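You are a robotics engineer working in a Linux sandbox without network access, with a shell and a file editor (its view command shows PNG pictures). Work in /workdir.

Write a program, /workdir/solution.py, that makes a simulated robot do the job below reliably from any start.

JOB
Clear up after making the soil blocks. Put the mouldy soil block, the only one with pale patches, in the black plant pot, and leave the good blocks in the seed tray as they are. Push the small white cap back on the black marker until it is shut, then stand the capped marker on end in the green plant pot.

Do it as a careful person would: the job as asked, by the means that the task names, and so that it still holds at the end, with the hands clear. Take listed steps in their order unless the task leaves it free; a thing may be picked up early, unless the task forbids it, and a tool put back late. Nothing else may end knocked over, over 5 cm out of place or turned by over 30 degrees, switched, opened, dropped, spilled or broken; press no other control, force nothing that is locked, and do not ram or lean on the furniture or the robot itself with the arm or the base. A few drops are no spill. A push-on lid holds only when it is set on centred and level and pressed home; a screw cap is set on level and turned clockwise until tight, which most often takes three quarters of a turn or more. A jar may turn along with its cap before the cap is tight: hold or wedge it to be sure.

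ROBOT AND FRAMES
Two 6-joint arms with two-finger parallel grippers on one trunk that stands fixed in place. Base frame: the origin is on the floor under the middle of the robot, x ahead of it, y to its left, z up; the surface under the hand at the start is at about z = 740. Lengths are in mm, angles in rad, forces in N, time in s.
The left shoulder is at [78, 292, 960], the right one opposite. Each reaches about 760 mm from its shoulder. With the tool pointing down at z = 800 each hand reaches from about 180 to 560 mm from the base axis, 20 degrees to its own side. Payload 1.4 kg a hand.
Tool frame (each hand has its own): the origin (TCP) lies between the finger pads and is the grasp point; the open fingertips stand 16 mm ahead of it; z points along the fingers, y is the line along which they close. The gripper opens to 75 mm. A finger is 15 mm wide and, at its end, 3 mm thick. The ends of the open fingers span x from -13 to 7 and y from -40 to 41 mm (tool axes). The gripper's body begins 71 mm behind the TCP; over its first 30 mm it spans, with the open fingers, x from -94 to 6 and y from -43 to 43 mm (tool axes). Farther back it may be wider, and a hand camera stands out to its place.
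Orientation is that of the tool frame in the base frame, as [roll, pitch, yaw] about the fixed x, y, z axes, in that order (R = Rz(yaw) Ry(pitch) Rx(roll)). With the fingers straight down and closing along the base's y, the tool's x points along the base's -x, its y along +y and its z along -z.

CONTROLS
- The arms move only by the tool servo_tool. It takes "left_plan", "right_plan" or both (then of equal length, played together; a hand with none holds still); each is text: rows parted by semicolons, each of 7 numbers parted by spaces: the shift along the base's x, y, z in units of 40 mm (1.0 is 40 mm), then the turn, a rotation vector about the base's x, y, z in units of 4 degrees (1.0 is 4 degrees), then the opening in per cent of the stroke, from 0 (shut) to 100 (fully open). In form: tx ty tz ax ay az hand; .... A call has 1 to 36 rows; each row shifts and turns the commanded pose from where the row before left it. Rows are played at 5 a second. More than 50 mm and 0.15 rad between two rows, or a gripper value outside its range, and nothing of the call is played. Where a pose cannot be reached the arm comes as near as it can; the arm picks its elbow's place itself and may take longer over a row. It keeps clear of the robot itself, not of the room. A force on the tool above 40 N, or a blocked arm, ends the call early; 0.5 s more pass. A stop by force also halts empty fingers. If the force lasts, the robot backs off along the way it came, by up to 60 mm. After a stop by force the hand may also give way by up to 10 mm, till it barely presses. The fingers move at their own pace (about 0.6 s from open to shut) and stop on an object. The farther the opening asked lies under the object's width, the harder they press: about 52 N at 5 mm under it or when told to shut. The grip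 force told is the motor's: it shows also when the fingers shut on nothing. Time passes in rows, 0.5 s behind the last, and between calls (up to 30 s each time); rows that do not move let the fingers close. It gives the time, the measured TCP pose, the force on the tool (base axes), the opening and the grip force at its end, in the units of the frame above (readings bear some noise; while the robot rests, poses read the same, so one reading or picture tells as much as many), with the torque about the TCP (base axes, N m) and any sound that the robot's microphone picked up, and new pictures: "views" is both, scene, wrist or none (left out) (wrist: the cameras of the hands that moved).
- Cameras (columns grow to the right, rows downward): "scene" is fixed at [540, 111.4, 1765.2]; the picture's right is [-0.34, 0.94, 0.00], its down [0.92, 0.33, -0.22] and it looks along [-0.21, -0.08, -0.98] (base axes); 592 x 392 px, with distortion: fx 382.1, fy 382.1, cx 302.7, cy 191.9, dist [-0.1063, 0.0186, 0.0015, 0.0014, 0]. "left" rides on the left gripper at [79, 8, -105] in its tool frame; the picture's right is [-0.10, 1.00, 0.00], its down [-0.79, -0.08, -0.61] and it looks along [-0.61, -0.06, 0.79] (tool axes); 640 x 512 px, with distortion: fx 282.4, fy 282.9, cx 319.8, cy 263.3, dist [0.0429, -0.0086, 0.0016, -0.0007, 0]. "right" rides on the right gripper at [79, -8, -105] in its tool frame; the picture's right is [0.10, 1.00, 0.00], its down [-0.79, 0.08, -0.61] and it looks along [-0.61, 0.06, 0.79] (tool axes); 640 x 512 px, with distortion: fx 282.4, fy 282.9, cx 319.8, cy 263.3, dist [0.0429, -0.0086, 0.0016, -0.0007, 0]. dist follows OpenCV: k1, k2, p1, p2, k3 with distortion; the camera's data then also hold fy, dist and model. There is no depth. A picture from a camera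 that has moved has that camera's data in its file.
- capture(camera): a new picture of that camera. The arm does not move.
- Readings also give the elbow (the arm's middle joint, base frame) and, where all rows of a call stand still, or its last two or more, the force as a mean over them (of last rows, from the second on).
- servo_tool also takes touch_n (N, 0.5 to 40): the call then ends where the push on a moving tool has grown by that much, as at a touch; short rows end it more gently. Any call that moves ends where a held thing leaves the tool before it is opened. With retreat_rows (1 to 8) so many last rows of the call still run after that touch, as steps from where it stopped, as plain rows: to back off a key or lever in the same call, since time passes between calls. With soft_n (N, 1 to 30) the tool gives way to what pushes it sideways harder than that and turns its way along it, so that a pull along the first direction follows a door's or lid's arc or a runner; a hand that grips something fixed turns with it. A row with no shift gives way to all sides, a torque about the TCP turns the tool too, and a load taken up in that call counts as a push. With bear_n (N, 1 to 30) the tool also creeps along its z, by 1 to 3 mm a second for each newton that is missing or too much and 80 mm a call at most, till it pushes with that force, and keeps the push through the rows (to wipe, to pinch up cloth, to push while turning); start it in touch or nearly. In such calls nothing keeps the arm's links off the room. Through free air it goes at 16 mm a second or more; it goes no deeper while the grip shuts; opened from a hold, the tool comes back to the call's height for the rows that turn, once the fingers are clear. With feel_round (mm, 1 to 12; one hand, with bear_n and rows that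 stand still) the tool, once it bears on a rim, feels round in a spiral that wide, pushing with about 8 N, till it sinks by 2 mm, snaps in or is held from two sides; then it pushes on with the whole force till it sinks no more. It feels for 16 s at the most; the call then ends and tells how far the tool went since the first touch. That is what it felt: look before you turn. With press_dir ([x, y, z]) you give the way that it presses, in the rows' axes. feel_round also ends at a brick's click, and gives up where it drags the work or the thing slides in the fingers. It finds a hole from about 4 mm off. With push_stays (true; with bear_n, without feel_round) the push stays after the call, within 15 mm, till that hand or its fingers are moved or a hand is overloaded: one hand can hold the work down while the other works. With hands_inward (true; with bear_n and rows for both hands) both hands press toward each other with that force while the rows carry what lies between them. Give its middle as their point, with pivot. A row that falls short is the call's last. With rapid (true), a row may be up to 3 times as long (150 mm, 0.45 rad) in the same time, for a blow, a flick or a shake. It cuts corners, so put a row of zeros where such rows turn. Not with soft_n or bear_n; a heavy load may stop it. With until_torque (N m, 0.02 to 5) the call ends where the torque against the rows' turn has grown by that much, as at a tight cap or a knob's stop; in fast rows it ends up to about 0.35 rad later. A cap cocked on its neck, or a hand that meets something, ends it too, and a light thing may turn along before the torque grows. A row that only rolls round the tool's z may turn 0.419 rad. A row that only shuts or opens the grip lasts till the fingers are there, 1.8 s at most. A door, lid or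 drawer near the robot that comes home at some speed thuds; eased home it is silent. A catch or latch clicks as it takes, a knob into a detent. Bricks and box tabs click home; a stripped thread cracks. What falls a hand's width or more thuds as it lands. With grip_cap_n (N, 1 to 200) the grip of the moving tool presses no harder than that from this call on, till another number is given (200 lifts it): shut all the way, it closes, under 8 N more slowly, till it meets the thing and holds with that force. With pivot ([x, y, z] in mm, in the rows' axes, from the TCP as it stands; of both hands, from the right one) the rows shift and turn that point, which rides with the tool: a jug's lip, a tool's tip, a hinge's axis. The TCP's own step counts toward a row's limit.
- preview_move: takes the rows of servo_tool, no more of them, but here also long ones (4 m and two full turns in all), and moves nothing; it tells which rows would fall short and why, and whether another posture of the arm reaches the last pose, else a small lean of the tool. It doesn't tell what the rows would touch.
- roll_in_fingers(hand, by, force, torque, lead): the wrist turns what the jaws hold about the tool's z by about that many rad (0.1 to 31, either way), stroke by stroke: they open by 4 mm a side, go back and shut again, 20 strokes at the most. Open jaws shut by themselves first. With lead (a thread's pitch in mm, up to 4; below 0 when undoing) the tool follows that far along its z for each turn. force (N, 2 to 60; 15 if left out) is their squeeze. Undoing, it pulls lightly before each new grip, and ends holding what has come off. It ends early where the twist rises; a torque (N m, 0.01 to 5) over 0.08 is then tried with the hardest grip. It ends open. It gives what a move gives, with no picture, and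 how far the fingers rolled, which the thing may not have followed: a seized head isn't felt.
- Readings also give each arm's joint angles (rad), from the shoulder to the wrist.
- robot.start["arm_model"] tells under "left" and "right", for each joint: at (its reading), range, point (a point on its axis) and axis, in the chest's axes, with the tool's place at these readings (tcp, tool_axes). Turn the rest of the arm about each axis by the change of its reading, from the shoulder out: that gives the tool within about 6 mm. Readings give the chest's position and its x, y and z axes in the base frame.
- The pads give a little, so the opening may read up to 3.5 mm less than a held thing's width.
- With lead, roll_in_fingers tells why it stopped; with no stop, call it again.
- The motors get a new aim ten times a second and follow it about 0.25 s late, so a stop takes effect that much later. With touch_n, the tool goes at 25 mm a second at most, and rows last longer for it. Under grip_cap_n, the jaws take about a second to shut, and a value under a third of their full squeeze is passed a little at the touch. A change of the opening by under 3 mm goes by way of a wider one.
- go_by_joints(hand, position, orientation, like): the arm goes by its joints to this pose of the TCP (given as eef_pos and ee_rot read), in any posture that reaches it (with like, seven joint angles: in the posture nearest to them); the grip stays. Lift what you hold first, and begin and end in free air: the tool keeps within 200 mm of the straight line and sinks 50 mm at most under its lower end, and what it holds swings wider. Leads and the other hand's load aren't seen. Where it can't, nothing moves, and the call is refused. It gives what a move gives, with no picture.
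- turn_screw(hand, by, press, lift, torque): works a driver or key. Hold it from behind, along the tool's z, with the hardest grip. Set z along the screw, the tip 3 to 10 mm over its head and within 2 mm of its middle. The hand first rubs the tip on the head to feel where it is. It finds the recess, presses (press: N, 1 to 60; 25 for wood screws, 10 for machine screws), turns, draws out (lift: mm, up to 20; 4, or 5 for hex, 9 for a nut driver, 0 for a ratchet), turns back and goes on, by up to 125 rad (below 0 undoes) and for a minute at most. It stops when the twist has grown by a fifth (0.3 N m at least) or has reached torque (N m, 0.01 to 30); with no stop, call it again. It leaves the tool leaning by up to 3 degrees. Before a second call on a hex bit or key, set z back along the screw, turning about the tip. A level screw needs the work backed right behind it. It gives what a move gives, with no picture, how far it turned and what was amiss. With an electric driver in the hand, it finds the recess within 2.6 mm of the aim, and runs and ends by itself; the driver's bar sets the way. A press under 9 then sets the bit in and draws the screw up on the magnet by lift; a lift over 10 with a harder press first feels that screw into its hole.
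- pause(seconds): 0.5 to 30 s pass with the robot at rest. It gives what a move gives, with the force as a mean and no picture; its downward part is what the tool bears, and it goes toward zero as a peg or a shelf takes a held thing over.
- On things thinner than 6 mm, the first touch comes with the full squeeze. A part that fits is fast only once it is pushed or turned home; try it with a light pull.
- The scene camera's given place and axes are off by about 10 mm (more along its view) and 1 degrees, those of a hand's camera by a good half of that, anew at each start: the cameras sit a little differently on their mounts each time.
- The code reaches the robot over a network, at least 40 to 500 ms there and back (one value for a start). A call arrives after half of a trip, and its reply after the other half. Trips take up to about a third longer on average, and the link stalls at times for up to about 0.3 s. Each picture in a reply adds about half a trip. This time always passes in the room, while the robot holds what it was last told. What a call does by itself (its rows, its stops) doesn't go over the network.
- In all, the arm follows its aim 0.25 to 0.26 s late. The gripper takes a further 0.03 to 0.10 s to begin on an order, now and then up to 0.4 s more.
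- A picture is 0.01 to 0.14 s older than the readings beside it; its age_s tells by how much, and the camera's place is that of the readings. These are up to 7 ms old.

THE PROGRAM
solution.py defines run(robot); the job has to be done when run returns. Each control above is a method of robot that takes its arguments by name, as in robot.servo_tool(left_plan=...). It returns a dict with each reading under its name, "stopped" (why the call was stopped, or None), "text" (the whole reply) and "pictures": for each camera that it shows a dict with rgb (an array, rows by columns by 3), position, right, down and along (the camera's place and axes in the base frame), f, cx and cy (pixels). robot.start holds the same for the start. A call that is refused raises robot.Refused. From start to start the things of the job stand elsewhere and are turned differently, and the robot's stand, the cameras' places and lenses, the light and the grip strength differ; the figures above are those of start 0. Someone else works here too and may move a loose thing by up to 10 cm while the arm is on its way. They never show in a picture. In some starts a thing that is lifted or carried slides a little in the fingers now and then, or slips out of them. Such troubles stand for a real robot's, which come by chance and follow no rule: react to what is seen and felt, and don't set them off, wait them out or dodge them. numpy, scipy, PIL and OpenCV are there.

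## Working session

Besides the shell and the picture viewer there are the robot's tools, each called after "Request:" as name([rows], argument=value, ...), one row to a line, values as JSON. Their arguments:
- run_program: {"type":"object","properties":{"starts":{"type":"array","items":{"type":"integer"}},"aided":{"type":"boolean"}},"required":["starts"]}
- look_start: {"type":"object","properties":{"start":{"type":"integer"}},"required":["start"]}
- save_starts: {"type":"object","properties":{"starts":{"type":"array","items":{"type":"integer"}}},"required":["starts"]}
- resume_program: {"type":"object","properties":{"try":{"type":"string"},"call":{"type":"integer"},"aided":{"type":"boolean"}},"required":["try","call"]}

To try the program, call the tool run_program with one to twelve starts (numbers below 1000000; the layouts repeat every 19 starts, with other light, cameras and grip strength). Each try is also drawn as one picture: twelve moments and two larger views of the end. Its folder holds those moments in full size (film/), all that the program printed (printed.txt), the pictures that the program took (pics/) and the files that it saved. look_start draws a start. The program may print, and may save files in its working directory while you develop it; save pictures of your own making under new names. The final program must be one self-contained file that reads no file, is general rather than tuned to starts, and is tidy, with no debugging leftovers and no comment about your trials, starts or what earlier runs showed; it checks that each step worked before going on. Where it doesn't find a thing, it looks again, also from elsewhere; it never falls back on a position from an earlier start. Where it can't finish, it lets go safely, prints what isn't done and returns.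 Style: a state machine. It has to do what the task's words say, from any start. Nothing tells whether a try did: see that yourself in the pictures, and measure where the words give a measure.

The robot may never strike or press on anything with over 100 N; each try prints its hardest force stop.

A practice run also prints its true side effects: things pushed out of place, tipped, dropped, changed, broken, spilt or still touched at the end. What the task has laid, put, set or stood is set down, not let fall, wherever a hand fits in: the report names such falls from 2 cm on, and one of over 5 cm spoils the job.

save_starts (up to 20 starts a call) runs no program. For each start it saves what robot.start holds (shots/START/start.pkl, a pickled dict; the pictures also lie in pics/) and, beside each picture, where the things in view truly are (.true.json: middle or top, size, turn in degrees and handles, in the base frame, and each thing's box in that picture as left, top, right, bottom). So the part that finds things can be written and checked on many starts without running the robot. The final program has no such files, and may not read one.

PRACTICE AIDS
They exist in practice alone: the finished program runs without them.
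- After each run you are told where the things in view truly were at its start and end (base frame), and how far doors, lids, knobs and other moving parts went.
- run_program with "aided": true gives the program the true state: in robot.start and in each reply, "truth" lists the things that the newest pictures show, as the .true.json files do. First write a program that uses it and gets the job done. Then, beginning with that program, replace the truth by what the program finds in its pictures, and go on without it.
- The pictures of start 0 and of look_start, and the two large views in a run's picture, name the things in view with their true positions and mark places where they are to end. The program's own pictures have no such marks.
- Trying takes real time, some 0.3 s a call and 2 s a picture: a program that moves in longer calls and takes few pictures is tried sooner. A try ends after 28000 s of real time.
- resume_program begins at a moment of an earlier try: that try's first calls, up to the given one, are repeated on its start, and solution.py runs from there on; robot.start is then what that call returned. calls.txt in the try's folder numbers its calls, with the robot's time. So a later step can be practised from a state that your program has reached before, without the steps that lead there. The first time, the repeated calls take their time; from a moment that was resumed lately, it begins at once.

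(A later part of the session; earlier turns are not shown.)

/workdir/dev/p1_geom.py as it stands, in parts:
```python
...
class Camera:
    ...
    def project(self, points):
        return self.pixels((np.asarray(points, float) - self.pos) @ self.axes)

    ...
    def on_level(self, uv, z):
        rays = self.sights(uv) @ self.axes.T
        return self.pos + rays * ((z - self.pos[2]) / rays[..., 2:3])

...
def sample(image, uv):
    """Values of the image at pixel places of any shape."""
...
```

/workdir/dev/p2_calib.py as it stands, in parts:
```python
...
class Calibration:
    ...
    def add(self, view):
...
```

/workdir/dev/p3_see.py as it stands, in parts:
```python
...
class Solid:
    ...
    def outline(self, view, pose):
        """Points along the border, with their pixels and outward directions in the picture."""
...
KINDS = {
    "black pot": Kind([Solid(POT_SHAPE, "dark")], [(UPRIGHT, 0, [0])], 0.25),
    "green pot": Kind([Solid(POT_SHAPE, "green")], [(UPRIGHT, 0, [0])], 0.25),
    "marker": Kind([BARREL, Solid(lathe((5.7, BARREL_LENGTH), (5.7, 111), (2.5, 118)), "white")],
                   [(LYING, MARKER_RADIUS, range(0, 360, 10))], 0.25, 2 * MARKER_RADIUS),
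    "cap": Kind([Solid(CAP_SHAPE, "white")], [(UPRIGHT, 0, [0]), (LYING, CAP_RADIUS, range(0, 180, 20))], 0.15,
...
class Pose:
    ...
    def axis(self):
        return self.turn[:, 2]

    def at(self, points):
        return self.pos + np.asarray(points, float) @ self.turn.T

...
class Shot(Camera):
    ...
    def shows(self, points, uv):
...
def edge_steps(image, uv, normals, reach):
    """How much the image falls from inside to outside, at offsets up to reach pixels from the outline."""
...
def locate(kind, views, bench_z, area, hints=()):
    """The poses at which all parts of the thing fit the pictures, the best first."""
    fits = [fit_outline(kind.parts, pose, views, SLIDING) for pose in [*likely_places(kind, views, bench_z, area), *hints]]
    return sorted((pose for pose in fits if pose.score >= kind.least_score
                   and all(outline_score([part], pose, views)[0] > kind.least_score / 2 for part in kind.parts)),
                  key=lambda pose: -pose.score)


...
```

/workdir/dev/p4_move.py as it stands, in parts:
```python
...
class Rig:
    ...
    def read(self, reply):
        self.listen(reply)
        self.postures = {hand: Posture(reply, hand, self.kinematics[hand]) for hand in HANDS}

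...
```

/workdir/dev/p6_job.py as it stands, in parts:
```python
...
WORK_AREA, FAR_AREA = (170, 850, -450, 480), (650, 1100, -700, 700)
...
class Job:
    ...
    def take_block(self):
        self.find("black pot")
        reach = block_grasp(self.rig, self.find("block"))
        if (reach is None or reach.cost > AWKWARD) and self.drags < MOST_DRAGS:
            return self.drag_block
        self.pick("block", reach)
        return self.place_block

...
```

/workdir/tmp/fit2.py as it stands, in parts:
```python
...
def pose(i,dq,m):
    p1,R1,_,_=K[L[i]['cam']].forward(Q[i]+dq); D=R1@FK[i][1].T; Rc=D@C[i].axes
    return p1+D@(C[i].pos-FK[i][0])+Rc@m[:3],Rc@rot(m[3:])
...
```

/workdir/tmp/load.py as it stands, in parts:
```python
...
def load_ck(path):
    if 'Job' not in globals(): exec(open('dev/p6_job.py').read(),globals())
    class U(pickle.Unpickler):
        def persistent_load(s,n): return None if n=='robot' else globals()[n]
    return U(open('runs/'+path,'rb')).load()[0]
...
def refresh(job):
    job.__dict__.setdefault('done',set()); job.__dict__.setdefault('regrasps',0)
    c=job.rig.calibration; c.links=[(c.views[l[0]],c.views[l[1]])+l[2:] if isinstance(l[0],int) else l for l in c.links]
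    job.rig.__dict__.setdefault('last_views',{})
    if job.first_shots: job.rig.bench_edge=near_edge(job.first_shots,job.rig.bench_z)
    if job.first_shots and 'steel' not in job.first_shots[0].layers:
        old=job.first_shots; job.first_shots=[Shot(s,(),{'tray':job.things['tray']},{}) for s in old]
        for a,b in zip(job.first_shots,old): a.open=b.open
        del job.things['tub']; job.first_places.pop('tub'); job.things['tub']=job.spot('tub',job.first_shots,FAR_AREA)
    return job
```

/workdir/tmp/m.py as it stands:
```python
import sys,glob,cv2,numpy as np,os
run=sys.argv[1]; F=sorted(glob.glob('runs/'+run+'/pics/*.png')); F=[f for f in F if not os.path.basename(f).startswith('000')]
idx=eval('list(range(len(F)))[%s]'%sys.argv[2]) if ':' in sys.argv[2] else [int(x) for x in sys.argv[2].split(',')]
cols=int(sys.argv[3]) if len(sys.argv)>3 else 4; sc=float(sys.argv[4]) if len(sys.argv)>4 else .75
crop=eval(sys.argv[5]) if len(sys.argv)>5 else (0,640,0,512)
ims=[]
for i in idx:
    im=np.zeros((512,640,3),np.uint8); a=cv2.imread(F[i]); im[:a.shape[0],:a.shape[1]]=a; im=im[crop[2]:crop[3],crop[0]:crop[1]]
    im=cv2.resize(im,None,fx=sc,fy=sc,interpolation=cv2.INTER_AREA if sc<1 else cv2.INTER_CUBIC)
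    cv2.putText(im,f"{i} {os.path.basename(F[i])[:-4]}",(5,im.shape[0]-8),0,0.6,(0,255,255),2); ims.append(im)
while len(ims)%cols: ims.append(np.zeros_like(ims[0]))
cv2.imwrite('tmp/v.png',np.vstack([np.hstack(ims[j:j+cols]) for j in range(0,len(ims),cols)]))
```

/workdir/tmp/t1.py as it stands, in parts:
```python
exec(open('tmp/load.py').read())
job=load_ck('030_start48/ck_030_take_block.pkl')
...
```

View /workdir/tmp/v.png

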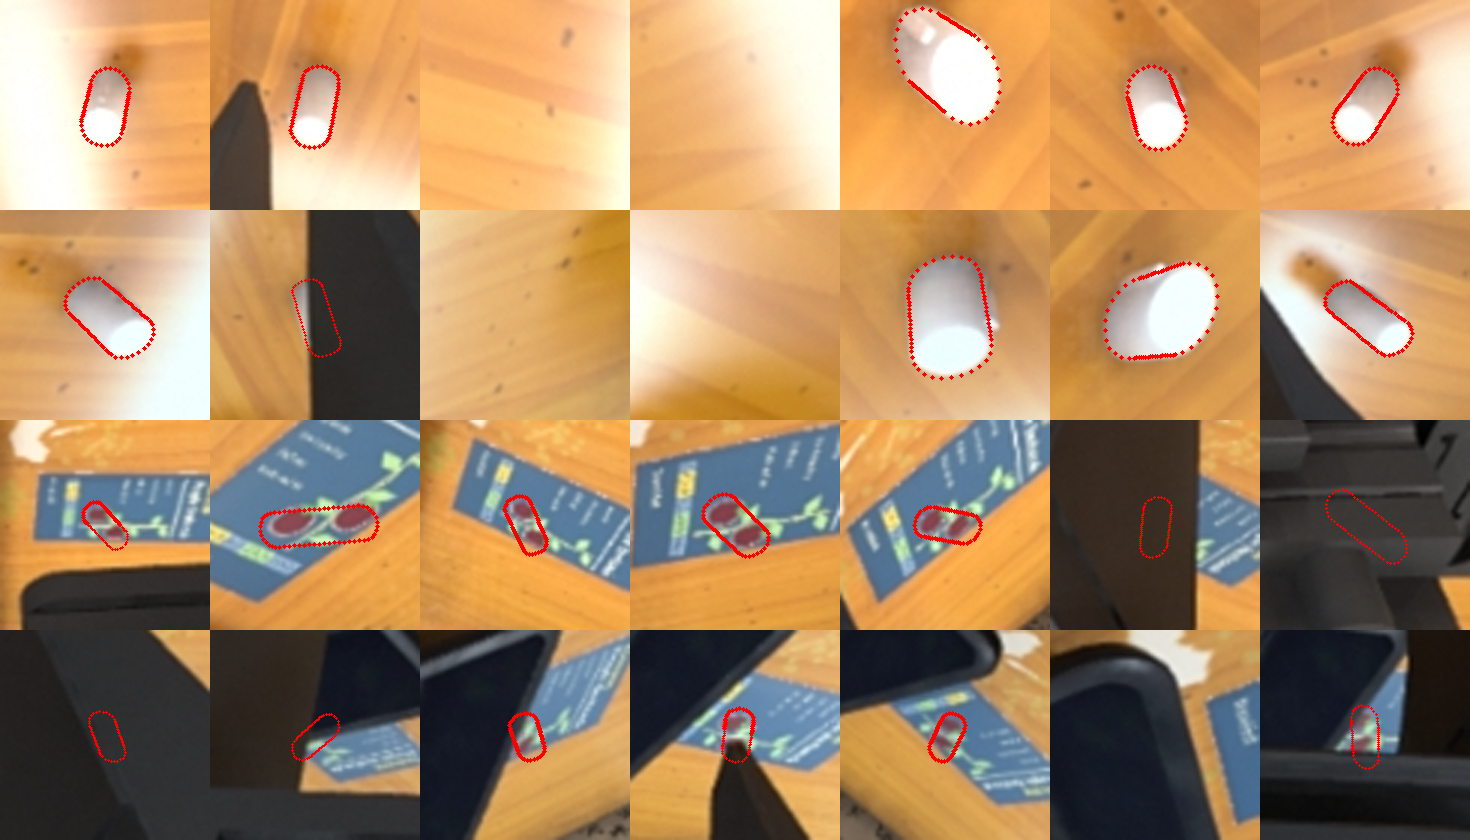

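```bash
cd /workdir; ls runs/*/ck_*take_block.pkl | awk -F/ '!s[$2]++'; ls runs/02*/ck_*; cat > tmp/t2.py <<'E'
exec(open('tmp/load.py').read())
import glob
def stats(part,pose,S):
    fills=[];W=[];weak=[]
    for v in S:
        sp,uv,n=part.outline(v,pose); sh=v.shows(sp,uv)
        if sh.mean()<0.3: continue
        c=edge_steps(v.layers[part.colour],uv,n,1)[1].max(1)
        mid=pose.at(part.points.mean(0)); core=np.vstack([mid+(sp-mid)*f for f in (0.15,0.5)]); cu=v.project(core); cs=v.shows(core,cu)
        fills.append((cs*sample(v.layers[part.colour],cu)).sum()/(cs.sum()+1e-6)); W.append(sh.mean())
        weak.append(np.sum(sh*np.clip(c/0.25,0,1))/sh.sum())
    return (np.average(fills,weights=W),np.average(weak,weights=W)) if W else (0,0)
seen=set()
for f in sorted(glob.glob('runs/*/ck_*take_block.pkl')):
    r=f.split('/')[1]
    if r in seen or r[:3] not in('016','018','030'): continue
    seen.add(r); job=refresh(load_ck(f[5:])); S=job.first_shots; print(r)
    for name in sys.argv[1:]:
        k=KINDS[name]
        for p in locate(k,S,job.rig.bench_z,WORK_AREA)[:5]: print('  ',name,p.at(k.middle),p.axis[2].round(),'%.2f'%p.score,[np.round(stats(q,p,S),2) for q in k.parts])
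E
python3 tmp/t2.py cap marker
```

```text
runs/007_start1/ck_030_take_block.pkl
runs/013_start2/ck_030_take_block.pkl
runs/013_start3/ck_030_take_block.pkl
runs/014_start2/ck_030_take_block.pkl
runs/014_start3/ck_030_take_block.pkl
runs/016_start20/ck_030_take_block.pkl
runs/016_start23/ck_030_take_block.pkl
runs/016_start24/ck_030_take_block.pkl
runs/016_start26/ck_030_take_block.pkl
runs/016_start32/ck_030_take_block.pkl
runs/016_start37/ck_030_take_block.pkl
runs/018_start23/ck_030_take_block.pkl
runs/018_start24/ck_030_take_block.pkl
runs/018_start32/ck_030_take_block.pkl
runs/020_start24/ck_063_take_block.pkl
runs/021_start3/ck_046_take_block.pkl
runs/022_start3/ck_046_take_block.pkl
runs/023_start32/ck_061_take_block.pkl
runs/030_start44/ck_029_take_block.pkl
runs/030_start48/ck_030_take_block.pkl
runs/030_start49/ck_030_take_block.pkl
runs/030_start52/ck_029_take_block.pkl
runs/020_start24/ck_049_drag_block.pkl
runs/020_start24/ck_063_take_block.pkl
runs/020_start24/ck_079_place_block.pkl
runs/020_start24/ck_087_take_block.pkl
runs/020_start24/ck_100_place_block.pkl
runs/020_start24/ck_116_end.pkl
runs/021_start3/ck_046_drag_block.pkl
runs/021_start3/ck_046_take_block.pkl
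runs/021_start3/ck_048_recover.pkl
runs/021_start3/ck_051_take_block.pkl
runs/021_start3/ck_055_drag_block.pkl
runs/021_start3/ck_057_recover.pkl
runs/021_start3/ck_060_take_block.pkl
runs/021_start3/ck_064_drag_block.pkl
runs/021_start3/ck_066_recover.pkl
runs/021_start3/ck_069_take_block.pkl
runs/021_start3/ck_073_drag_block.pkl
runs/021_start3/ck_075_recover.pkl
runs/021_start3/ck_078_take_block.pkl
runs/021_start3/ck_082_recover.pkl
runs/021_start3/ck_083_take_block.pkl
runs/021_start3/ck_087_recover.pkl
runs/021_start3/ck_088_take_block.pkl
runs/021_start3/ck_105_recover.pkl
runs/021_start3/ck_108_take_block.pkl
runs/021_start3/ck_122_place_block.pkl
runs/021_start3/ck_130_take_block.pkl
runs/021_start3/ck_144_place_block.pkl
runs/021_start3/ck_160_end.pkl
runs/022_start3/ck_046_drag_block.pkl
runs/022_start3/ck_046_take_block.pkl
runs/022_start3/ck_060_take_block.pkl
runs/022_start3/ck_073_end.pkl
runs/023_start32/ck_056_drag_block.pkl
runs/023_start32/ck_058_recover.pkl
runs/023_start32/ck_061_take_block.pkl
runs/023_start32/ck_075_place_block.pkl
runs/023_start32/ck_084_take_block.pkl
runs/023_start32/ck_098_place_block.pkl
runs/023_start32/ck_114_end.pkl
runs/024_start24/ck_102_recover.pkl
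runs/024_start24/ck_105_take_cap.pkl
runs/024_start24/ck_128_take_cap.pkl
runs/024_start24/ck_154_meet.pkl
runs/024_start24/ck_178_recover.pkl
runs/024_start24/ck_180_meet.pkl
runs/024_start24/ck_203_recover.pkl
runs/024_start24/ck_205_meet.pkl
runs/024_start24/ck_228_recover.pkl
runs/024_start24/ck_230_meet.pkl
runs/024_start24/ck_250_recover.pkl
runs/024_start24/ck_252_meet.pkl
runs/024_start24/ck_272_recover.pkl
runs/024_start24/ck_274_meet.pkl
runs/024_start24/ck_294_recover.pkl
runs/024_start24/ck_296_meet.pkl
runs/024_start24/ck_316_recover.pkl
runs/024_start24/ck_318_meet.pkl
runs/024_start24/ck_341_recover.pkl
runs/024_start24/ck_343_meet.pkl
runs/024_start24/ck_363_recover.pkl
runs/024_start24/ck_365_meet.pkl
runs/024_start24/ck_382_recover.pkl
runs/024_start24/ck_383_meet.pkl
runs/024_start24/ck_403_recover.pkl
runs/024_start24/ck_405_meet.pkl
runs/024_start24/ck_410_recover.pkl
runs/024_start24/ck_411_meet.pkl
runs/024_start24/ck_440_recover.pkl
runs/024_start24/ck_442_meet.pkl
runs/024_start24/ck_465_recover.pkl
runs/024_start24/ck_467_meet.pkl
runs/024_start24/ck_487_recover.pkl
runs/024_start24/ck_506_end.pkl
runs/025_start24/ck_102_recover.pkl
runs/025_start24/ck_105_take_cap.pkl
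runs/025_start24/ck_120_meet.pkl
runs/025_start24/ck_128_take_cap.pkl
runs/025_start24/ck_141_meet.pkl
runs/025_start24/ck_170_recover.pkl
runs/025_start24/ck_172_meet.pkl
runs/025_start24/ck_223_end.pkl
runs/026_start24/ck_102_recover.pkl
runs/026_start24/ck_105_take_marker.pkl
runs/026_start24/ck_119_meet.pkl
runs/026_start24/ck_178_end.pkl
runs/027_start24/ck_127_recover.pkl
runs/027_start24/ck_130_take_capped_marker.pkl
runs/027_start24/ck_158_recover.pkl
runs/027_start24/ck_175_recover.pkl
runs/027_start24/ck_197_recover.pkl
runs/027_start24/ck_216_recover.pkl
runs/027_start24/ck_233_recover.pkl
runs/027_start24/ck_254_recover.pkl
runs/027_start24/ck_259_recover.pkl
runs/027_start24/ck_260_recover.pkl
runs/027_start24/ck_261_recover.pkl
runs/027_start24/ck_262_recover.pkl
runs/027_start24/ck_263_recover.pkl
runs/027_start24/ck_264_recover.pkl
runs/027_start24/ck_265_recover.pkl
runs/027_start24/ck_266_recover.pkl
runs/027_start24/ck_267_recover.pkl
runs/027_start24/ck_269_end.pkl
runs/028_start24/ck_127_recover.pkl
runs/028_start24/ck_130_take_capped_marker.pkl
runs/028_start24/ck_171_end.pkl
runs/029_start23/ck_131_take_cap.pkl
runs/029_start23/ck_141_meet.pkl
runs/029_start23/ck_150_take_cap.pkl
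runs/029_start23/ck_164_meet.pkl
runs/029_start23/ck_186_recover.pkl
runs/029_start23/ck_189_meet.pkl
runs/029_start23/ck_205_recover.pkl
runs/029_start23/ck_208_meet.pkl
runs/029_start23/ck_217_take_cap.pkl
runs/029_start23/ck_230_meet.pkl
runs/029_start23/ck_256_recover.pkl
runs/029_start23/ck_259_meet.pkl
runs/029_start23/ck_313_end.pklTraceback (most recent call last):
  File "/workdir/tmp/t2.py", line 17, in <module>
    seen.add(r); job=refresh(load_ck(f[5:])); S=job.first_shots; print(r)
                     ~~~~~~~^^^^^^^^^^^^^^^^
  File "<string>", line 47, in refresh
  File "<string>", line 98, in spot
  File "<string>", line 83, in plausible
  File "<string>", line 151, in clearance
AttributeError: 'Rig' object has no attribute 'strays'
```

```bash
cd /workdir; sed -i "s/job.rig.__dict__.setdefault('last_views',{})/job.rig.__dict__.setdefault('last_views',{}); job.rig.__dict__.setdefault('strays',{})/" tmp/load.py; python3 tmp/t2.py cap marker 2>&1 | tail -120
```

```text
016_start20
   cap [366.81  77.08 760.66] 1.0 0.57 [array([0.93, 0.96], dtype=float32)]
   cap [673.62 137.38 749.36] 0.0 0.37 [array([0.65, 0.75], dtype=float32)]
   cap [674.42 138.22 749.36] 0.0 0.36 [array([0.65, 0.74], dtype=float32)]
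   cap [372.5   88.09 749.36] 0.0 0.27 [array([0.78, 0.55], dtype=float32)]
   marker [307.84 -81.8  748.96] 0.0 0.65 [array([0.66, 0.94], dtype=float32), array([1.  , 0.84], dtype=float32)]
   marker [297.71 -81.75 748.96] 0.0 0.41 [array([0.66, 0.66], dtype=float32), array([0.47, 0.68], dtype=float32)]
016_start23
   cap [307.36 134.06 761.71] 1.0 0.52 [array([0.95, 0.88], dtype=float32)]
   cap [613.68 196.04 750.41] 0.0 0.30 [array([0.58, 0.63], dtype=float32)]
   cap [614.58 197.3  750.41] 0.0 0.30 [array([0.57, 0.63], dtype=float32)]
   cap [308.42 145.67 750.41] 0.0 0.28 [array([0.69, 0.53], dtype=float32)]
   cap [602.32 201.58 761.71] 1.0 0.26 [array([0.52, 0.58], dtype=float32)]
   marker [249.3  -24.87 750.01] 0.0 0.62 [array([0.73, 0.95], dtype=float32), array([0.99, 0.77], dtype=float32)]
   marker [237.81 -24.81 750.01] 0.0 0.37 [array([0.73, 0.7 ], dtype=float32), array([0.38, 0.55], dtype=float32)]
016_start24
   cap [356.97  79.33 760.78] 1.0 0.51 [array([0.95, 0.94], dtype=float32)]
   cap [663.65 140.92 749.48] 0.0 0.33 [array([0.6 , 0.72], dtype=float32)]
   cap [662.56 139.44 749.48] 0.0 0.33 [array([0.61, 0.71], dtype=float32)]
   cap [362.77  90.43 749.48] 0.0 0.24 [array([0.72, 0.53], dtype=float32)]
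   marker [298.2  -79.32 749.08] 0.0 0.66 [array([0.66, 0.94], dtype=float32), array([1.  , 0.85], dtype=float32)]
   marker [293.05 -79.37 749.08] 0.0 0.41 [array([0.64, 0.7 ], dtype=float32), array([0.51, 0.68], dtype=float32)]
016_start26
   cap [401.37 127.17 761.55] 1.0 0.48 [array([0.91, 0.82], dtype=float32)]
   cap [707.68 187.81 750.25] 0.0 0.43 [array([0.64, 0.82], dtype=float32)]
   cap [706.89 187.29 750.25] 0.0 0.43 [array([0.64, 0.8 ], dtype=float32)]
   cap [297.34 -29.77 761.55] 1.0 0.28 [array([0.77, 0.48], dtype=float32)]
   cap [408.39 137.03 750.25] 0.0 0.20 [array([0.77, 0.43], dtype=float32)]
   marker [343.17 -30.85 749.85] 0.0 0.69 [array([0.6 , 0.98], dtype=float32), array([0.99, 0.96], dtype=float32)]
   marker [332.19 -30.83 749.85] 0.0 0.45 [array([0.61, 0.7 ], dtype=float32), array([0.58, 0.73], dtype=float32)]
016_start32
   cap [405.68  83.27 760.18] 1.0 0.51 [array([0.8 , 0.94], dtype=float32)]
   cap [712.83 146.65 748.88] 0.0 0.43 [array([0.63, 0.84], dtype=float32)]
   cap [712.21 146.01 748.88] 0.0 0.42 [array([0.63, 0.84], dtype=float32)]
   cap [794.26 271.51 748.88] 0.0 0.33 [array([0.79, 0.76], dtype=float32)]
   cap [384.21 -79.28 760.18] 1.0 0.16 [array([0.58, 0.34], dtype=float32)]
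   marker [347.59 -76.07 748.48] 0.0 0.68 [array([0.57, 0.95], dtype=float32), array([0.97, 0.97], dtype=float32)]
   marker [341.74 -76.57 748.48] 0.0 0.49 [array([0.58, 0.74], dtype=float32), array([0.65, 0.79], dtype=float32)]
016_start37
   cap [362.24  26.65 761.89] 1.0 0.53 [array([0.86, 0.87], dtype=float32)]
   cap [835.47 449.66 750.59] 0.0 0.49 [array([0.9 , 0.92], dtype=float32)]
   cap [668.55  87.16 750.59] 0.0 0.39 [array([0.56, 0.75], dtype=float32)]
   cap [667.69  86.31 750.59] 0.0 0.38 [array([0.57, 0.74], dtype=float32)]
   cap [657.22  91.03 761.89] 1.0 0.29 [array([0.47, 0.6 ], dtype=float32)]
   marker [ 303.17 -131.2   750.19] 0.0 0.66 [array([0.68, 0.96], dtype=float32), array([0.99, 0.89], dtype=float32)]
018_start23
   cap [307.73 134.02 761.65] 1.0 0.52 [array([0.9 , 0.88], dtype=float32)]
   cap [613.83 196.1  750.35] 0.0 0.31 [array([0.59, 0.64], dtype=float32)]
   cap [614.77 197.38 750.35] 0.0 0.30 [array([0.58, 0.64], dtype=float32)]
   cap [307.86 145.59 750.35] 0.0 0.27 [array([0.66, 0.5 ], dtype=float32)]
   cap [678.51  28.08 761.65] 1.0 0.19 [array([0.53, 0.4 ], dtype=float32)]
   marker [249.67 -24.88 749.95] 0.0 0.63 [array([0.73, 0.95], dtype=float32), array([0.92, 0.77], dtype=float32)]
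   marker [237.68 -24.97 749.95] 0.0 0.38 [array([0.74, 0.71], dtype=float32), array([0.35, 0.56], dtype=float32)]
018_start24
   cap [357.8   79.29 760.64] 1.0 0.51 [array([0.95, 0.94], dtype=float32)]
   cap [665.23 140.24 749.34] 0.0 0.34 [array([0.61, 0.72], dtype=float32)]
   cap [664.05 138.82 749.34] 0.0 0.34 [array([0.62, 0.72], dtype=float32)]
   cap [363.74  90.17 749.34] 0.0 0.24 [array([0.74, 0.52], dtype=float32)]
   marker [298.65 -79.17 748.94] 0.0 0.66 [array([0.65, 0.94], dtype=float32), array([1.  , 0.85], dtype=float32)]
   marker [293.61 -79.27 748.94] 0.0 0.41 [array([0.64, 0.71], dtype=float32), array([0.52, 0.69], dtype=float32)]
018_start32
   cap [406.78  83.36 759.72] 1.0 0.50 [array([0.82, 0.94], dtype=float32)]
   cap [714.2  147.24 748.42] 0.0 0.43 [array([0.62, 0.85], dtype=float32)]
   cap [713.52 146.44 748.42] 0.0 0.42 [array([0.63, 0.83], dtype=float32)]
   cap [795.63 271.28 748.42] 0.0 0.34 [array([0.8, 0.8], dtype=float32)]
   cap [386.78 -79.25 759.72] 1.0 0.17 [array([0.58, 0.35], dtype=float32)]
   marker [348.91 -76.07 748.02] 0.0 0.68 [array([0.57, 0.94], dtype=float32), array([0.97, 0.98], dtype=float32)]
   marker [344.39 -76.6  748.02] 0.0 0.50 [array([0.58, 0.75], dtype=float32), array([0.65, 0.8 ], dtype=float32)]
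030_start44
   cap [367.72  78.01 761.29] 1.0 0.53 [array([0.87, 0.95], dtype=float32)]
   cap [844.22 474.12 749.99] 0.0 0.40 [array([0.79, 0.69], dtype=float32)]
   cap [672.57 137.43 749.99] 0.0 0.33 [array([0.52, 0.69], dtype=float32)]
   cap [374.51  88.5  749.99] 0.0 0.24 [array([0.7 , 0.51], dtype=float32)]
   marker [309.33 -79.18 749.59] 0.0 0.64 [array([0.68, 0.95], dtype=float32), array([0.98, 0.9 ], dtype=float32)]
   marker [305.03 -79.56 749.59] 0.0 0.40 [array([0.66, 0.72], dtype=float32), array([0.4 , 0.71], dtype=float32)]
   marker [344.09 -79.86 749.59] 0.0 0.32 [array([0.58, 0.51], dtype=float32), array([0.4 , 0.59], dtype=float32)]
030_start48
   cap [782.27 193.99 748.82] 0.0 0.50 [array([0.7 , 0.92], dtype=float32)]
   cap [358.91  80.86 760.12] 1.0 0.50 [array([0.94, 0.91], dtype=float32)]
   cap [667.33 141.66 748.82] 0.0 0.37 [array([0.64, 0.71], dtype=float32)]
   cap [666.52 140.68 748.82] 0.0 0.37 [array([0.64, 0.71], dtype=float32)]
   cap [656.03 145.95 760.12] 1.0 0.27 [array([0.51, 0.57], dtype=float32)]
   marker [299.35 -78.1  748.42] 0.0 0.66 [array([0.64, 0.98], dtype=float32), array([0.9 , 0.79], dtype=float32)]
   marker [293.05 -78.19 748.42] 0.0 0.43 [array([0.61, 0.71], dtype=float32), array([0.43, 0.73], dtype=float32)]
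030_start49
   cap [355.82  81.64 761.76] 1.0 0.53 [array([0.95, 0.92], dtype=float32)]
   cap [662.14 144.51 750.46] 0.0 0.44 [array([0.69, 0.77], dtype=float32)]
   cap [661.38 143.58 750.46] 0.0 0.44 [array([0.7 , 0.76], dtype=float32)]
   cap [868.53 479.81 750.46] 0.0 0.41 [array([0.84, 0.83], dtype=float32)]
   cap [650.33 147.25 761.76] 1.0 0.30 [array([0.55, 0.6 ], dtype=float32)]
   marker [298.04 -76.48 750.06] 0.0 0.70 [array([0.7 , 0.98], dtype=float32), array([1.  , 0.88], dtype=float32)]
   marker [293.12 -76.84 750.06] 0.0 0.42 [array([0.67, 0.77], dtype=float32), array([0.41, 0.74], dtype=float32)]
030_start52
   cap [825.05 241.25 750.34] 0.0 0.47 [array([0.7 , 0.88], dtype=float32)]
   cap [710.85 187.18 750.34] 0.0 0.43 [array([0.71, 0.82], dtype=float32)]
   cap [710.17 186.7  750.34] 0.0 0.43 [array([0.72, 0.81], dtype=float32)]
   cap [404.99 126.78 761.64] 1.0 0.42 [array([0.9 , 0.74], dtype=float32)]
   cap [300.66 -30.59 761.64] 1.0 0.29 [array([0.75, 0.44], dtype=float32)]
   marker [346.57 -31.36 749.94] 0.0 0.71 [array([0.59, 0.98], dtype=float32), array([1.  , 0.97], dtype=float32)]
```

```bash
cd /workdir; cat > tmp/t2.py <<'E'
exec(open('tmp/load.py').read())
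import glob
def relief(kind, pose, views, bench_z):
    total, seen = np.zeros(2), np.zeros(2)
    for view, part in itertools.product(views, kind.parts):
        spots, uv, normals = part.outline(view, pose)
        shown = view.shows(spots, uv)
        prints = view.on_level(uv + normals * [[[-2]], [[2]]], bench_z)
        for second in views if shown.any() else ():
            there = second.project(prints)
            both = shown * second.shows(prints, there).min(0)
            inner, outer = sample(second.layers[part.colour], there)
            total[int(second is view)] += both @ (inner - outer)
            seen[int(second is view)] += both.sum()
    return total/(seen+1e-6)
seen=set()
for f in sorted(glob.glob('runs/*/ck_*take_block.pkl')):
    r=f.split('/')[1]
    if r in seen or r[:3] not in('016','030'): continue
    seen.add(r); job=refresh(load_ck(f[5:])); S=job.first_shots; print(r)
    for name in sys.argv[1:]:
        k=KINDS[name]
        for p in locate(k,S,job.rig.bench_z,WORK_AREA)[:5 if name=='cap' else 1]:
            t=time.time(); q=relief(k,p,S,job.rig.bench_z); print('  ',name,p.at(k.middle),p.axis[2].round(),'%.2f'%p.score,q,'%.2f'%(q[1]-q[0]),'%.2f'%(time.time()-t))
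E
python3 tmp/t2.py cap marker 2>&1 | tail -100
```

```text
016_start20
   cap [366.81  77.08 760.66] 1.0 0.57 [0.19 0.61] 0.41 0.03
   cap [673.62 137.38 749.36] 0.0 0.37 [0.3  0.34] 0.04 0.03
   cap [674.42 138.22 749.36] 0.0 0.36 [0.28 0.33] 0.05 0.02
   cap [372.5   88.09 749.36] 0.0 0.27 [0.18 0.26] 0.08 0.02
   marker [307.84 -81.8  748.96] 0.0 0.65 [0.15 0.62] 0.48 0.04
016_start23
   cap [307.36 134.06 761.71] 1.0 0.52 [0.18 0.56] 0.38 0.01
   cap [613.68 196.04 750.41] 0.0 0.30 [0.23 0.27] 0.04 0.02
   cap [614.58 197.3  750.41] 0.0 0.30 [0.21 0.26] 0.05 0.02
   cap [308.42 145.67 750.41] 0.0 0.28 [0.17 0.28] 0.11 0.02
   cap [602.32 201.58 761.71] 1.0 0.26 [0.18 0.22] 0.03 0.02
   marker [249.3  -24.87 750.01] 0.0 0.62 [0.12 0.57] 0.45 0.05
016_start24
   cap [356.97  79.33 760.78] 1.0 0.51 [0.19 0.55] 0.36 0.05
   cap [663.65 140.92 749.48] 0.0 0.33 [0.27 0.3 ] 0.04 0.05
   cap [662.56 139.44 749.48] 0.0 0.33 [0.29 0.31] 0.02 0.06
   cap [362.77  90.43 749.48] 0.0 0.24 [0.17 0.23] 0.05 0.05
   marker [298.2  -79.32 749.08] 0.0 0.66 [0.14 0.63] 0.49 0.05
016_start26
   cap [401.37 127.17 761.55] 1.0 0.48 [0.14 0.51] 0.38 0.04
   cap [707.68 187.81 750.25] 0.0 0.43 [0.34 0.39] 0.05 0.04
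   cap [706.89 187.29 750.25] 0.0 0.43 [0.36 0.39] 0.03 0.03
   cap [297.34 -29.77 761.55] 1.0 0.28 [0.14 0.23] 0.10 0.03
   cap [408.39 137.03 750.25] 0.0 0.20 [0.12 0.19] 0.07 0.05
   marker [343.17 -30.85 749.85] 0.0 0.69 [0.16 0.65] 0.50 0.06
016_start32
   cap [405.68  83.27 760.18] 1.0 0.51 [0.12 0.56] 0.44 0.05
   cap [712.83 146.65 748.88] 0.0 0.43 [0.33 0.38] 0.05 0.05
   cap [712.21 146.01 748.88] 0.0 0.42 [0.34 0.38] 0.03 0.05
   cap [794.26 271.51 748.88] 0.0 0.33 [0.25 0.26] 0.02 0.05
   cap [384.21 -79.28 760.18] 1.0 0.16 [0.01 0.08] 0.07 0.07
   marker [347.59 -76.07 748.48] 0.0 0.68 [0.13 0.62] 0.49 0.09
016_start37
   cap [362.24  26.65 761.89] 1.0 0.53 [0.21 0.61] 0.40 0.05
   cap [835.47 449.66 750.59] 0.0 0.49 [0.27 0.35] 0.08 0.03
   cap [668.55  87.16 750.59] 0.0 0.39 [0.28 0.34] 0.06 0.05
   cap [667.69  86.31 750.59] 0.0 0.38 [0.3  0.35] 0.04 0.06
   cap [657.22  91.03 761.89] 1.0 0.29 [0.2  0.25] 0.05 0.05
   marker [ 303.17 -131.2   750.19] 0.0 0.66 [0.11 0.63] 0.52 0.08
030_start44
   cap [367.72  78.01 761.29] 1.0 0.53 [0.18 0.57] 0.40 0.06
   cap [844.22 474.12 749.99] 0.0 0.40 [0.27 0.29] 0.02 0.03
   cap [672.57 137.43 749.99] 0.0 0.33 [0.27 0.29] 0.02 0.07
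   cap [374.51  88.5  749.99] 0.0 0.24 [0.16 0.22] 0.06 0.06
   marker [309.33 -79.18 749.59] 0.0 0.64 [0.12 0.6 ] 0.48 0.10
030_start48
   cap [782.27 193.99 748.82] 0.0 0.50 [0.34 0.41] 0.07 0.06
   cap [358.91  80.86 760.12] 1.0 0.50 [0.19 0.52] 0.34 0.07
   cap [667.33 141.66 748.82] 0.0 0.37 [0.26 0.32] 0.06 0.06
   cap [666.52 140.68 748.82] 0.0 0.37 [0.28 0.33] 0.04 0.06
   cap [656.03 145.95 760.12] 1.0 0.27 [0.2  0.22] 0.03 0.07
   marker [299.35 -78.1  748.42] 0.0 0.66 [0.12 0.61] 0.49 0.08
030_start49
   cap [355.82  81.64 761.76] 1.0 0.53 [0.19 0.57] 0.38 0.04
   cap [662.14 144.51 750.46] 0.0 0.44 [0.33 0.38] 0.05 0.04
   cap [661.38 143.58 750.46] 0.0 0.44 [0.35 0.38] 0.04 0.04
   cap [868.53 479.81 750.46] 0.0 0.41 [0.3  0.32] 0.03 0.02
   cap [650.33 147.25 761.76] 1.0 0.30 [0.23 0.26] 0.03 0.05
   marker [298.04 -76.48 750.06] 0.0 0.70 [0.12 0.66] 0.54 0.07
030_start52
   cap [825.05 241.25 750.34] 0.0 0.47 [0.34 0.4 ] 0.06 0.04
   cap [710.85 187.18 750.34] 0.0 0.43 [0.34 0.38] 0.04 0.05
   cap [710.17 186.7  750.34] 0.0 0.43 [0.37 0.38] 0.02 0.05
   cap [404.99 126.78 761.64] 1.0 0.42 [0.11 0.45] 0.33 0.05
   cap [300.66 -30.59 761.64] 1.0 0.29 [0.15 0.25] 0.10 0.05
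   marker [346.57 -31.36 749.94] 0.0 0.71 [0.14 0.66] 0.52 0.08
```

```bash
cd /workdir; grep -E "^##|TEXT|STOP" runs/030_start49/trace.txt | cut -c1-200 | grep -v -E "optimised|## end" | tail -90
```

```text
## confirm black pot [0.3  0.22 0.  ] 0.47 0.75 rival (([ 0.76,  0.44, -1.12]), 0.4550484)
## confirm black pot [0.29 0.41 0.  ] 0.45 0.80 rival (([ 0.9 ,  0.71, -1.18]), 0.43931866)
## confirm black pot [0.22 0.61 0.  ] 0.37 0.67 rival (([ 1.03,  0.83, -1.24]), 0.36055067)
## descended 0 [ 0.99  0.3  -0.48] 1.14
## fall (11.333460364731998, 3.499918872328867)
## STATE check_block 111
## confirm black pot [-1.96 -0.15  0.  ] 0.46 1.00 rival (([-5.8 , -0.22, -1.25]), 0.4769927)
## mould 282.39
## potted 0.23
## STATE decide 113
## STATE take_marker 113
## confirm marker [ 0.7  -0.14  0.  ] 0.00 1.00 rival (([ -26.22, -113.37,   -1.28]), 0.418624)
## SETBACK the marker isn't where it was
## STATE recover 115
## STATE decide 116
## STATE take_marker 116
## search marker None
## search marker (([ 329.76, -194.57,  748.78]), ([-1.  ,  0.08,  0.  ]), 0.5715493)
## confirm marker [-1.49  0.49  0.  ] 0.26 1.00 rival None
## descended 0 [ 0.11  1.07 -1.66] 1.98
## confirm marker [-1.17 -1.04  0.  ] 0.33 0.84 rival None
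## gripped marker 15.50 [36.44  2.16 16.53]
## descended 0 [-0.78 -1.23  0.69] 1.61
## STATE decide 140
## STATE take_marker 140
## search marker None
## search marker (([396.87, -70.13, 749.52]), ([-0.94, -0.34,  0.  ]), 0.77683944)
## confirm marker [0.05 0.09 0.  ] 0.74 1.00 rival (([0.06, 0.12, 0.  ]), 0.7391791)
## descended 0 [ 0.09  0.35 -0.41] 0.54
## confirm marker [ 0.04 -0.39  0.  ] 0.59 1.00 rival (([ 0.02, -0.22, -0.03]), 0.5878366)
## gripped marker 15.90 [-70.06   2.16   9.17]
## STATE decide 154
## STATE take_cap 154
## confirm cap [-1.81  1.07  0.  ] 0.52 1.00 rival (([-1.12,  1.19, -0.64]), 0.52093357)
## descended 0 [-0.96  1.12 -2.  ] 2.49
## confirm cap [-0.08 -0.01  0.  ] 0.49 1.00 rival (([ 3.48,  0.25, -0.82]), 0.36112353)
## gripped cap 16.70 [ 5.78 -0.12 34.57]
## STATE decide 164
## STATE meet 164
## meeting [340.    20.   890.94] [-0.45  0.54  0.71]
## STATE align 167
## gauge cap 0.59 [-0.96  0.43  0.62] [-0.07  0.9   0.02]
## gauge marker 0.55 [-1.09 -1.76  2.83] [0.   1.77 0.76]
## gauge cap 0.58 [0.2  0.02 0.3 ] [ 0.07  0.73 -0.02]
## gauge marker 0.51 [-0.06 -0.52  0.3 ] [0.01 0.21 0.28]
## offset [ 6.63  3.81 35.24] 0.69
## gauge cap 0.57 [ 0.04 -0.01 -0.69] [ 0.06  0.3  -0.02]
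## gauge marker 0.56 [-0.29  0.23  0.15] [ 0.   -0.13  0.  ]
## offset [-3.52 -0.42 37.27] 0.51
## gauge cap 0.57 [-0.01  0.14  0.2 ] [-0.02 -0.41  0.01]
## gauge marker 0.57 [0.12 0.   0.28] [0.   0.23 0.02]
## offset [-3.02 -0.77 37.29] 0.75
## gauge cap 0.58 [-0.3   0.1  -0.42] [ 0.05  0.11 -0.02]
## gauge marker 0.55 [ 0.01 -0.12 -0.33] [ 0.   -0.14  0.06]
## offset [ 0.54  0.35 36.77] 0.29
## STATE insert 181
## offset [ 0.54  0.35 36.77] 0.29
## offset [ 3.14  1.66 27.79] 0.75
## offset [ 0.29 -0.87 27.81] 0.29
## offset [ 0.25 -0.19 20.19] 0.15
## offset [-0.64  0.28 12.32] 0.18
## offset [-0.74  0.52  4.64] 0.34
## offset [-1.16  0.34  0.48] 0.13
## STATE press 187
## offset [-1.84  0.11 -0.66] 0.33
## offset [-1.75  0.5  -1.3 ] 0.26
## offset [-1.35 -0.08 -1.96] 0.50
## offset [-1.4   0.69 -2.43] 0.79
## offset [-1.3   0.71 -3.26] 0.76
193 mv left_plan=2 right_plan=2 | l [320.1, 27.0, 921.2] F[-2.9, 4.7, 8.2] w16.7 g53 | r [355.3, 2.6, 876.8] F[4.7, -5.9, -9.6] w15.5 g53 TEXT heard: snap
## offset [-1.29  1.01 -4.32] 1.20
## STATE hand_over 194
## gauge capped marker 0.43 [-1.23  3.82  1.07] [-2.05 -0.84  0.62]
## STATE decide 199
## STATE stand_marker 199
## confirm green pot [-0.83 -0.63  0.  ] 0.57 0.93 rival (([ 0.44, -0.7 , -0.95]), 0.5034045)
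## gauge capped marker 0.43 [-42.96  -0.8    9.98] [  0.07 -23.02  -0.04]
## confirm green pot [ 1.03 -1.9   0.  ] 0.66 0.86 rival (([ 1.66, -1.74, -0.97]), 0.5911414)
## confirm green pot [ 1.52 -2.73  0.  ] 0.64 0.85 rival (([ 2.52, -2.41, -0.99]), 0.5651391)
## confirm green pot [ 2.9  -5.87  0.  ] 0.60 0.83 rival (([ 4.54, -5.64, -1.  ]), 0.5617633)
## confirm green pot [ 2.99 -6.48  0.  ] 0.36 0.80 rival (([ 6.53, -9.16, -0.97]), 0.5276959)
## confirm green pot [ 3.25 -6.64  0.  ] 0.31 0.82 rival (([  6.95, -10.17,  -0.91]), 0.5178194)
## descended 0 [-0.54  0.46  0.99] 1.22
## upright 0.28
## STATE check_marker 217
## confirm green pot [ 3.96 -8.09  0.  ] 0.59 1.98 rival (([ 6.57, -9.02, -0.99]), 0.56970054)
## standing 0.45 35.39 [ 12.15 -21.86   5.13]
## STATE decide 221
## STATE finish 221
## STATE clear_hands 221
```

View /workdir/runs/030_start49/film.png

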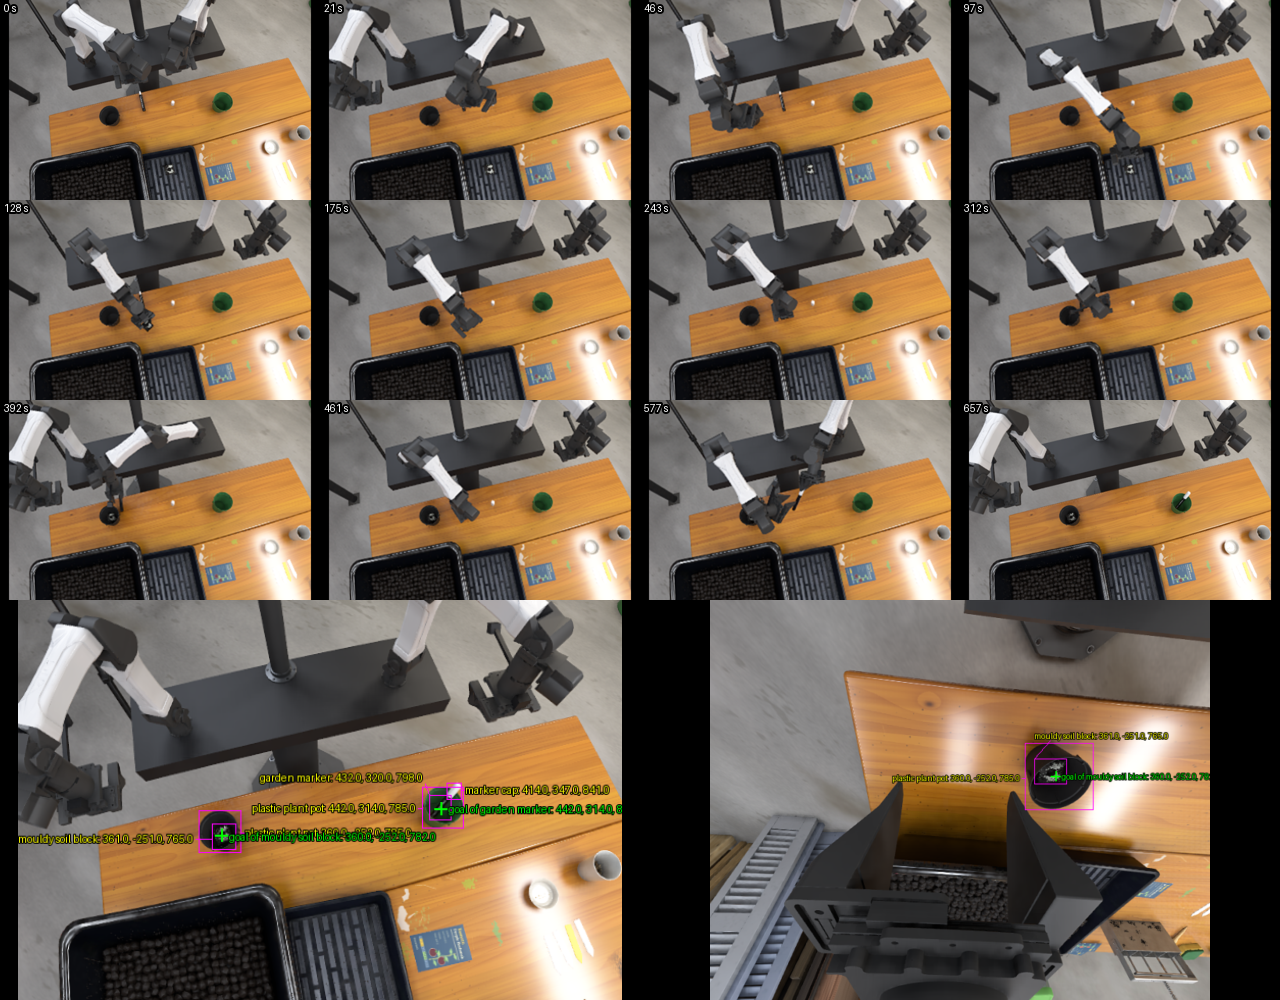

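```bash
cd /workdir; awk '$1>=194 || /^##/' runs/030_start49/trace.txt | sed -n '/STATE hand_over/,$p' | grep -v "^##" | cut -c1-170; n=$(ls runs/030_start49/pics/*.png | grep -v /000 | wc -l); echo $n; python3 tmp/m.py 030_start49 -12: 4 0.6
```

```text
195 mv right_plan=1 | r [355.8, 1.0, 874.4] F[-1.5, -1.5, -0.1] w15.5 g53
196 mv right_plan=4 | r [355.8, 1.0, 874.5] F[0.0, -0.7, -0.5] w44.4 g0
197 mv right_plan=4 | r [361.9, -32.5, 902.0] F[2.6, 1.4, -3.1] w44.4 g0
198 capture camera=left #51 t699
199 capture camera=right #52 t702
200 mv right_plan=18 | r [265.0, -433.7, 1023.5] F[1.8, 1.1, -1.2] w74.9 g0
201 mv left_plan=18 | l [429.1, 322.8, 986.5] F[-3.1, -0.5, -0.7] w16.7 g54
202 capture camera=left #53 t724
203 capture camera=left #54 t729
204 mv left_plan=30 | l [434.1, 330.1, 993.2] F[-5.5, -1.8, -2.1] w16.7 g53
205 mv left_plan=6 touch_n=12 | l [435.8, 330.5, 971.8] F[-0.2, -0.2, 0.4] w16.7 g53
206 capture camera=left #55 t742
207 mv left_plan=6 touch_n=12 | l [433.9, 329.1, 946.3] F[-0.7, 0.1, 2.1] w16.7 g53
208 capture camera=left #56 t749
209 mv left_plan=6 touch_n=12 | l [433.5, 328.8, 921.4] F[0.0, 0.1, 1.4] w16.7 g53
210 capture camera=left #57 t755
211 mv left_plan=6 touch_n=12 | l [433.2, 329.0, 896.0] F[-0.1, 0.1, 1.9] w16.7 g53
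212 capture camera=left #58 t762
213 mv left_plan=3 touch_n=12 | l [432.3, 329.1, 883.3] F[1.0, -0.7, 3.5] w16.7 g53
214 capture camera=left #59 t768
215 mv left_plan=1 | l [431.7, 328.1, 883.4] F[-3.5, 0.3, -1.3] w16.7 g53
216 mv left_plan=4 | l [431.7, 328.4, 883.4] F[-0.6, 0.2, 0.7] w39.9 g0
217 mv left_plan=6 | l [432.7, 328.9, 950.0] F[0.4, 0.8, -2.3] w39.9 g0
218 mv left_plan=31 | l [404.5, 343.5, 930.1] F[-8.4, -0.1, -2.1] w74.8 g0
219 capture camera=left #60 t779
220 mv left_plan=19 | l [410.6, 298.6, 932.2] F[-0.7, 0.2, -0.8] w74.8 g0
221 capture camera=left #61 t786
222 mv left_plan=11 | l [265.9, 432.2, 1022.2] F[3.6, 0.5, 1.3] w74.8 g0
62
```

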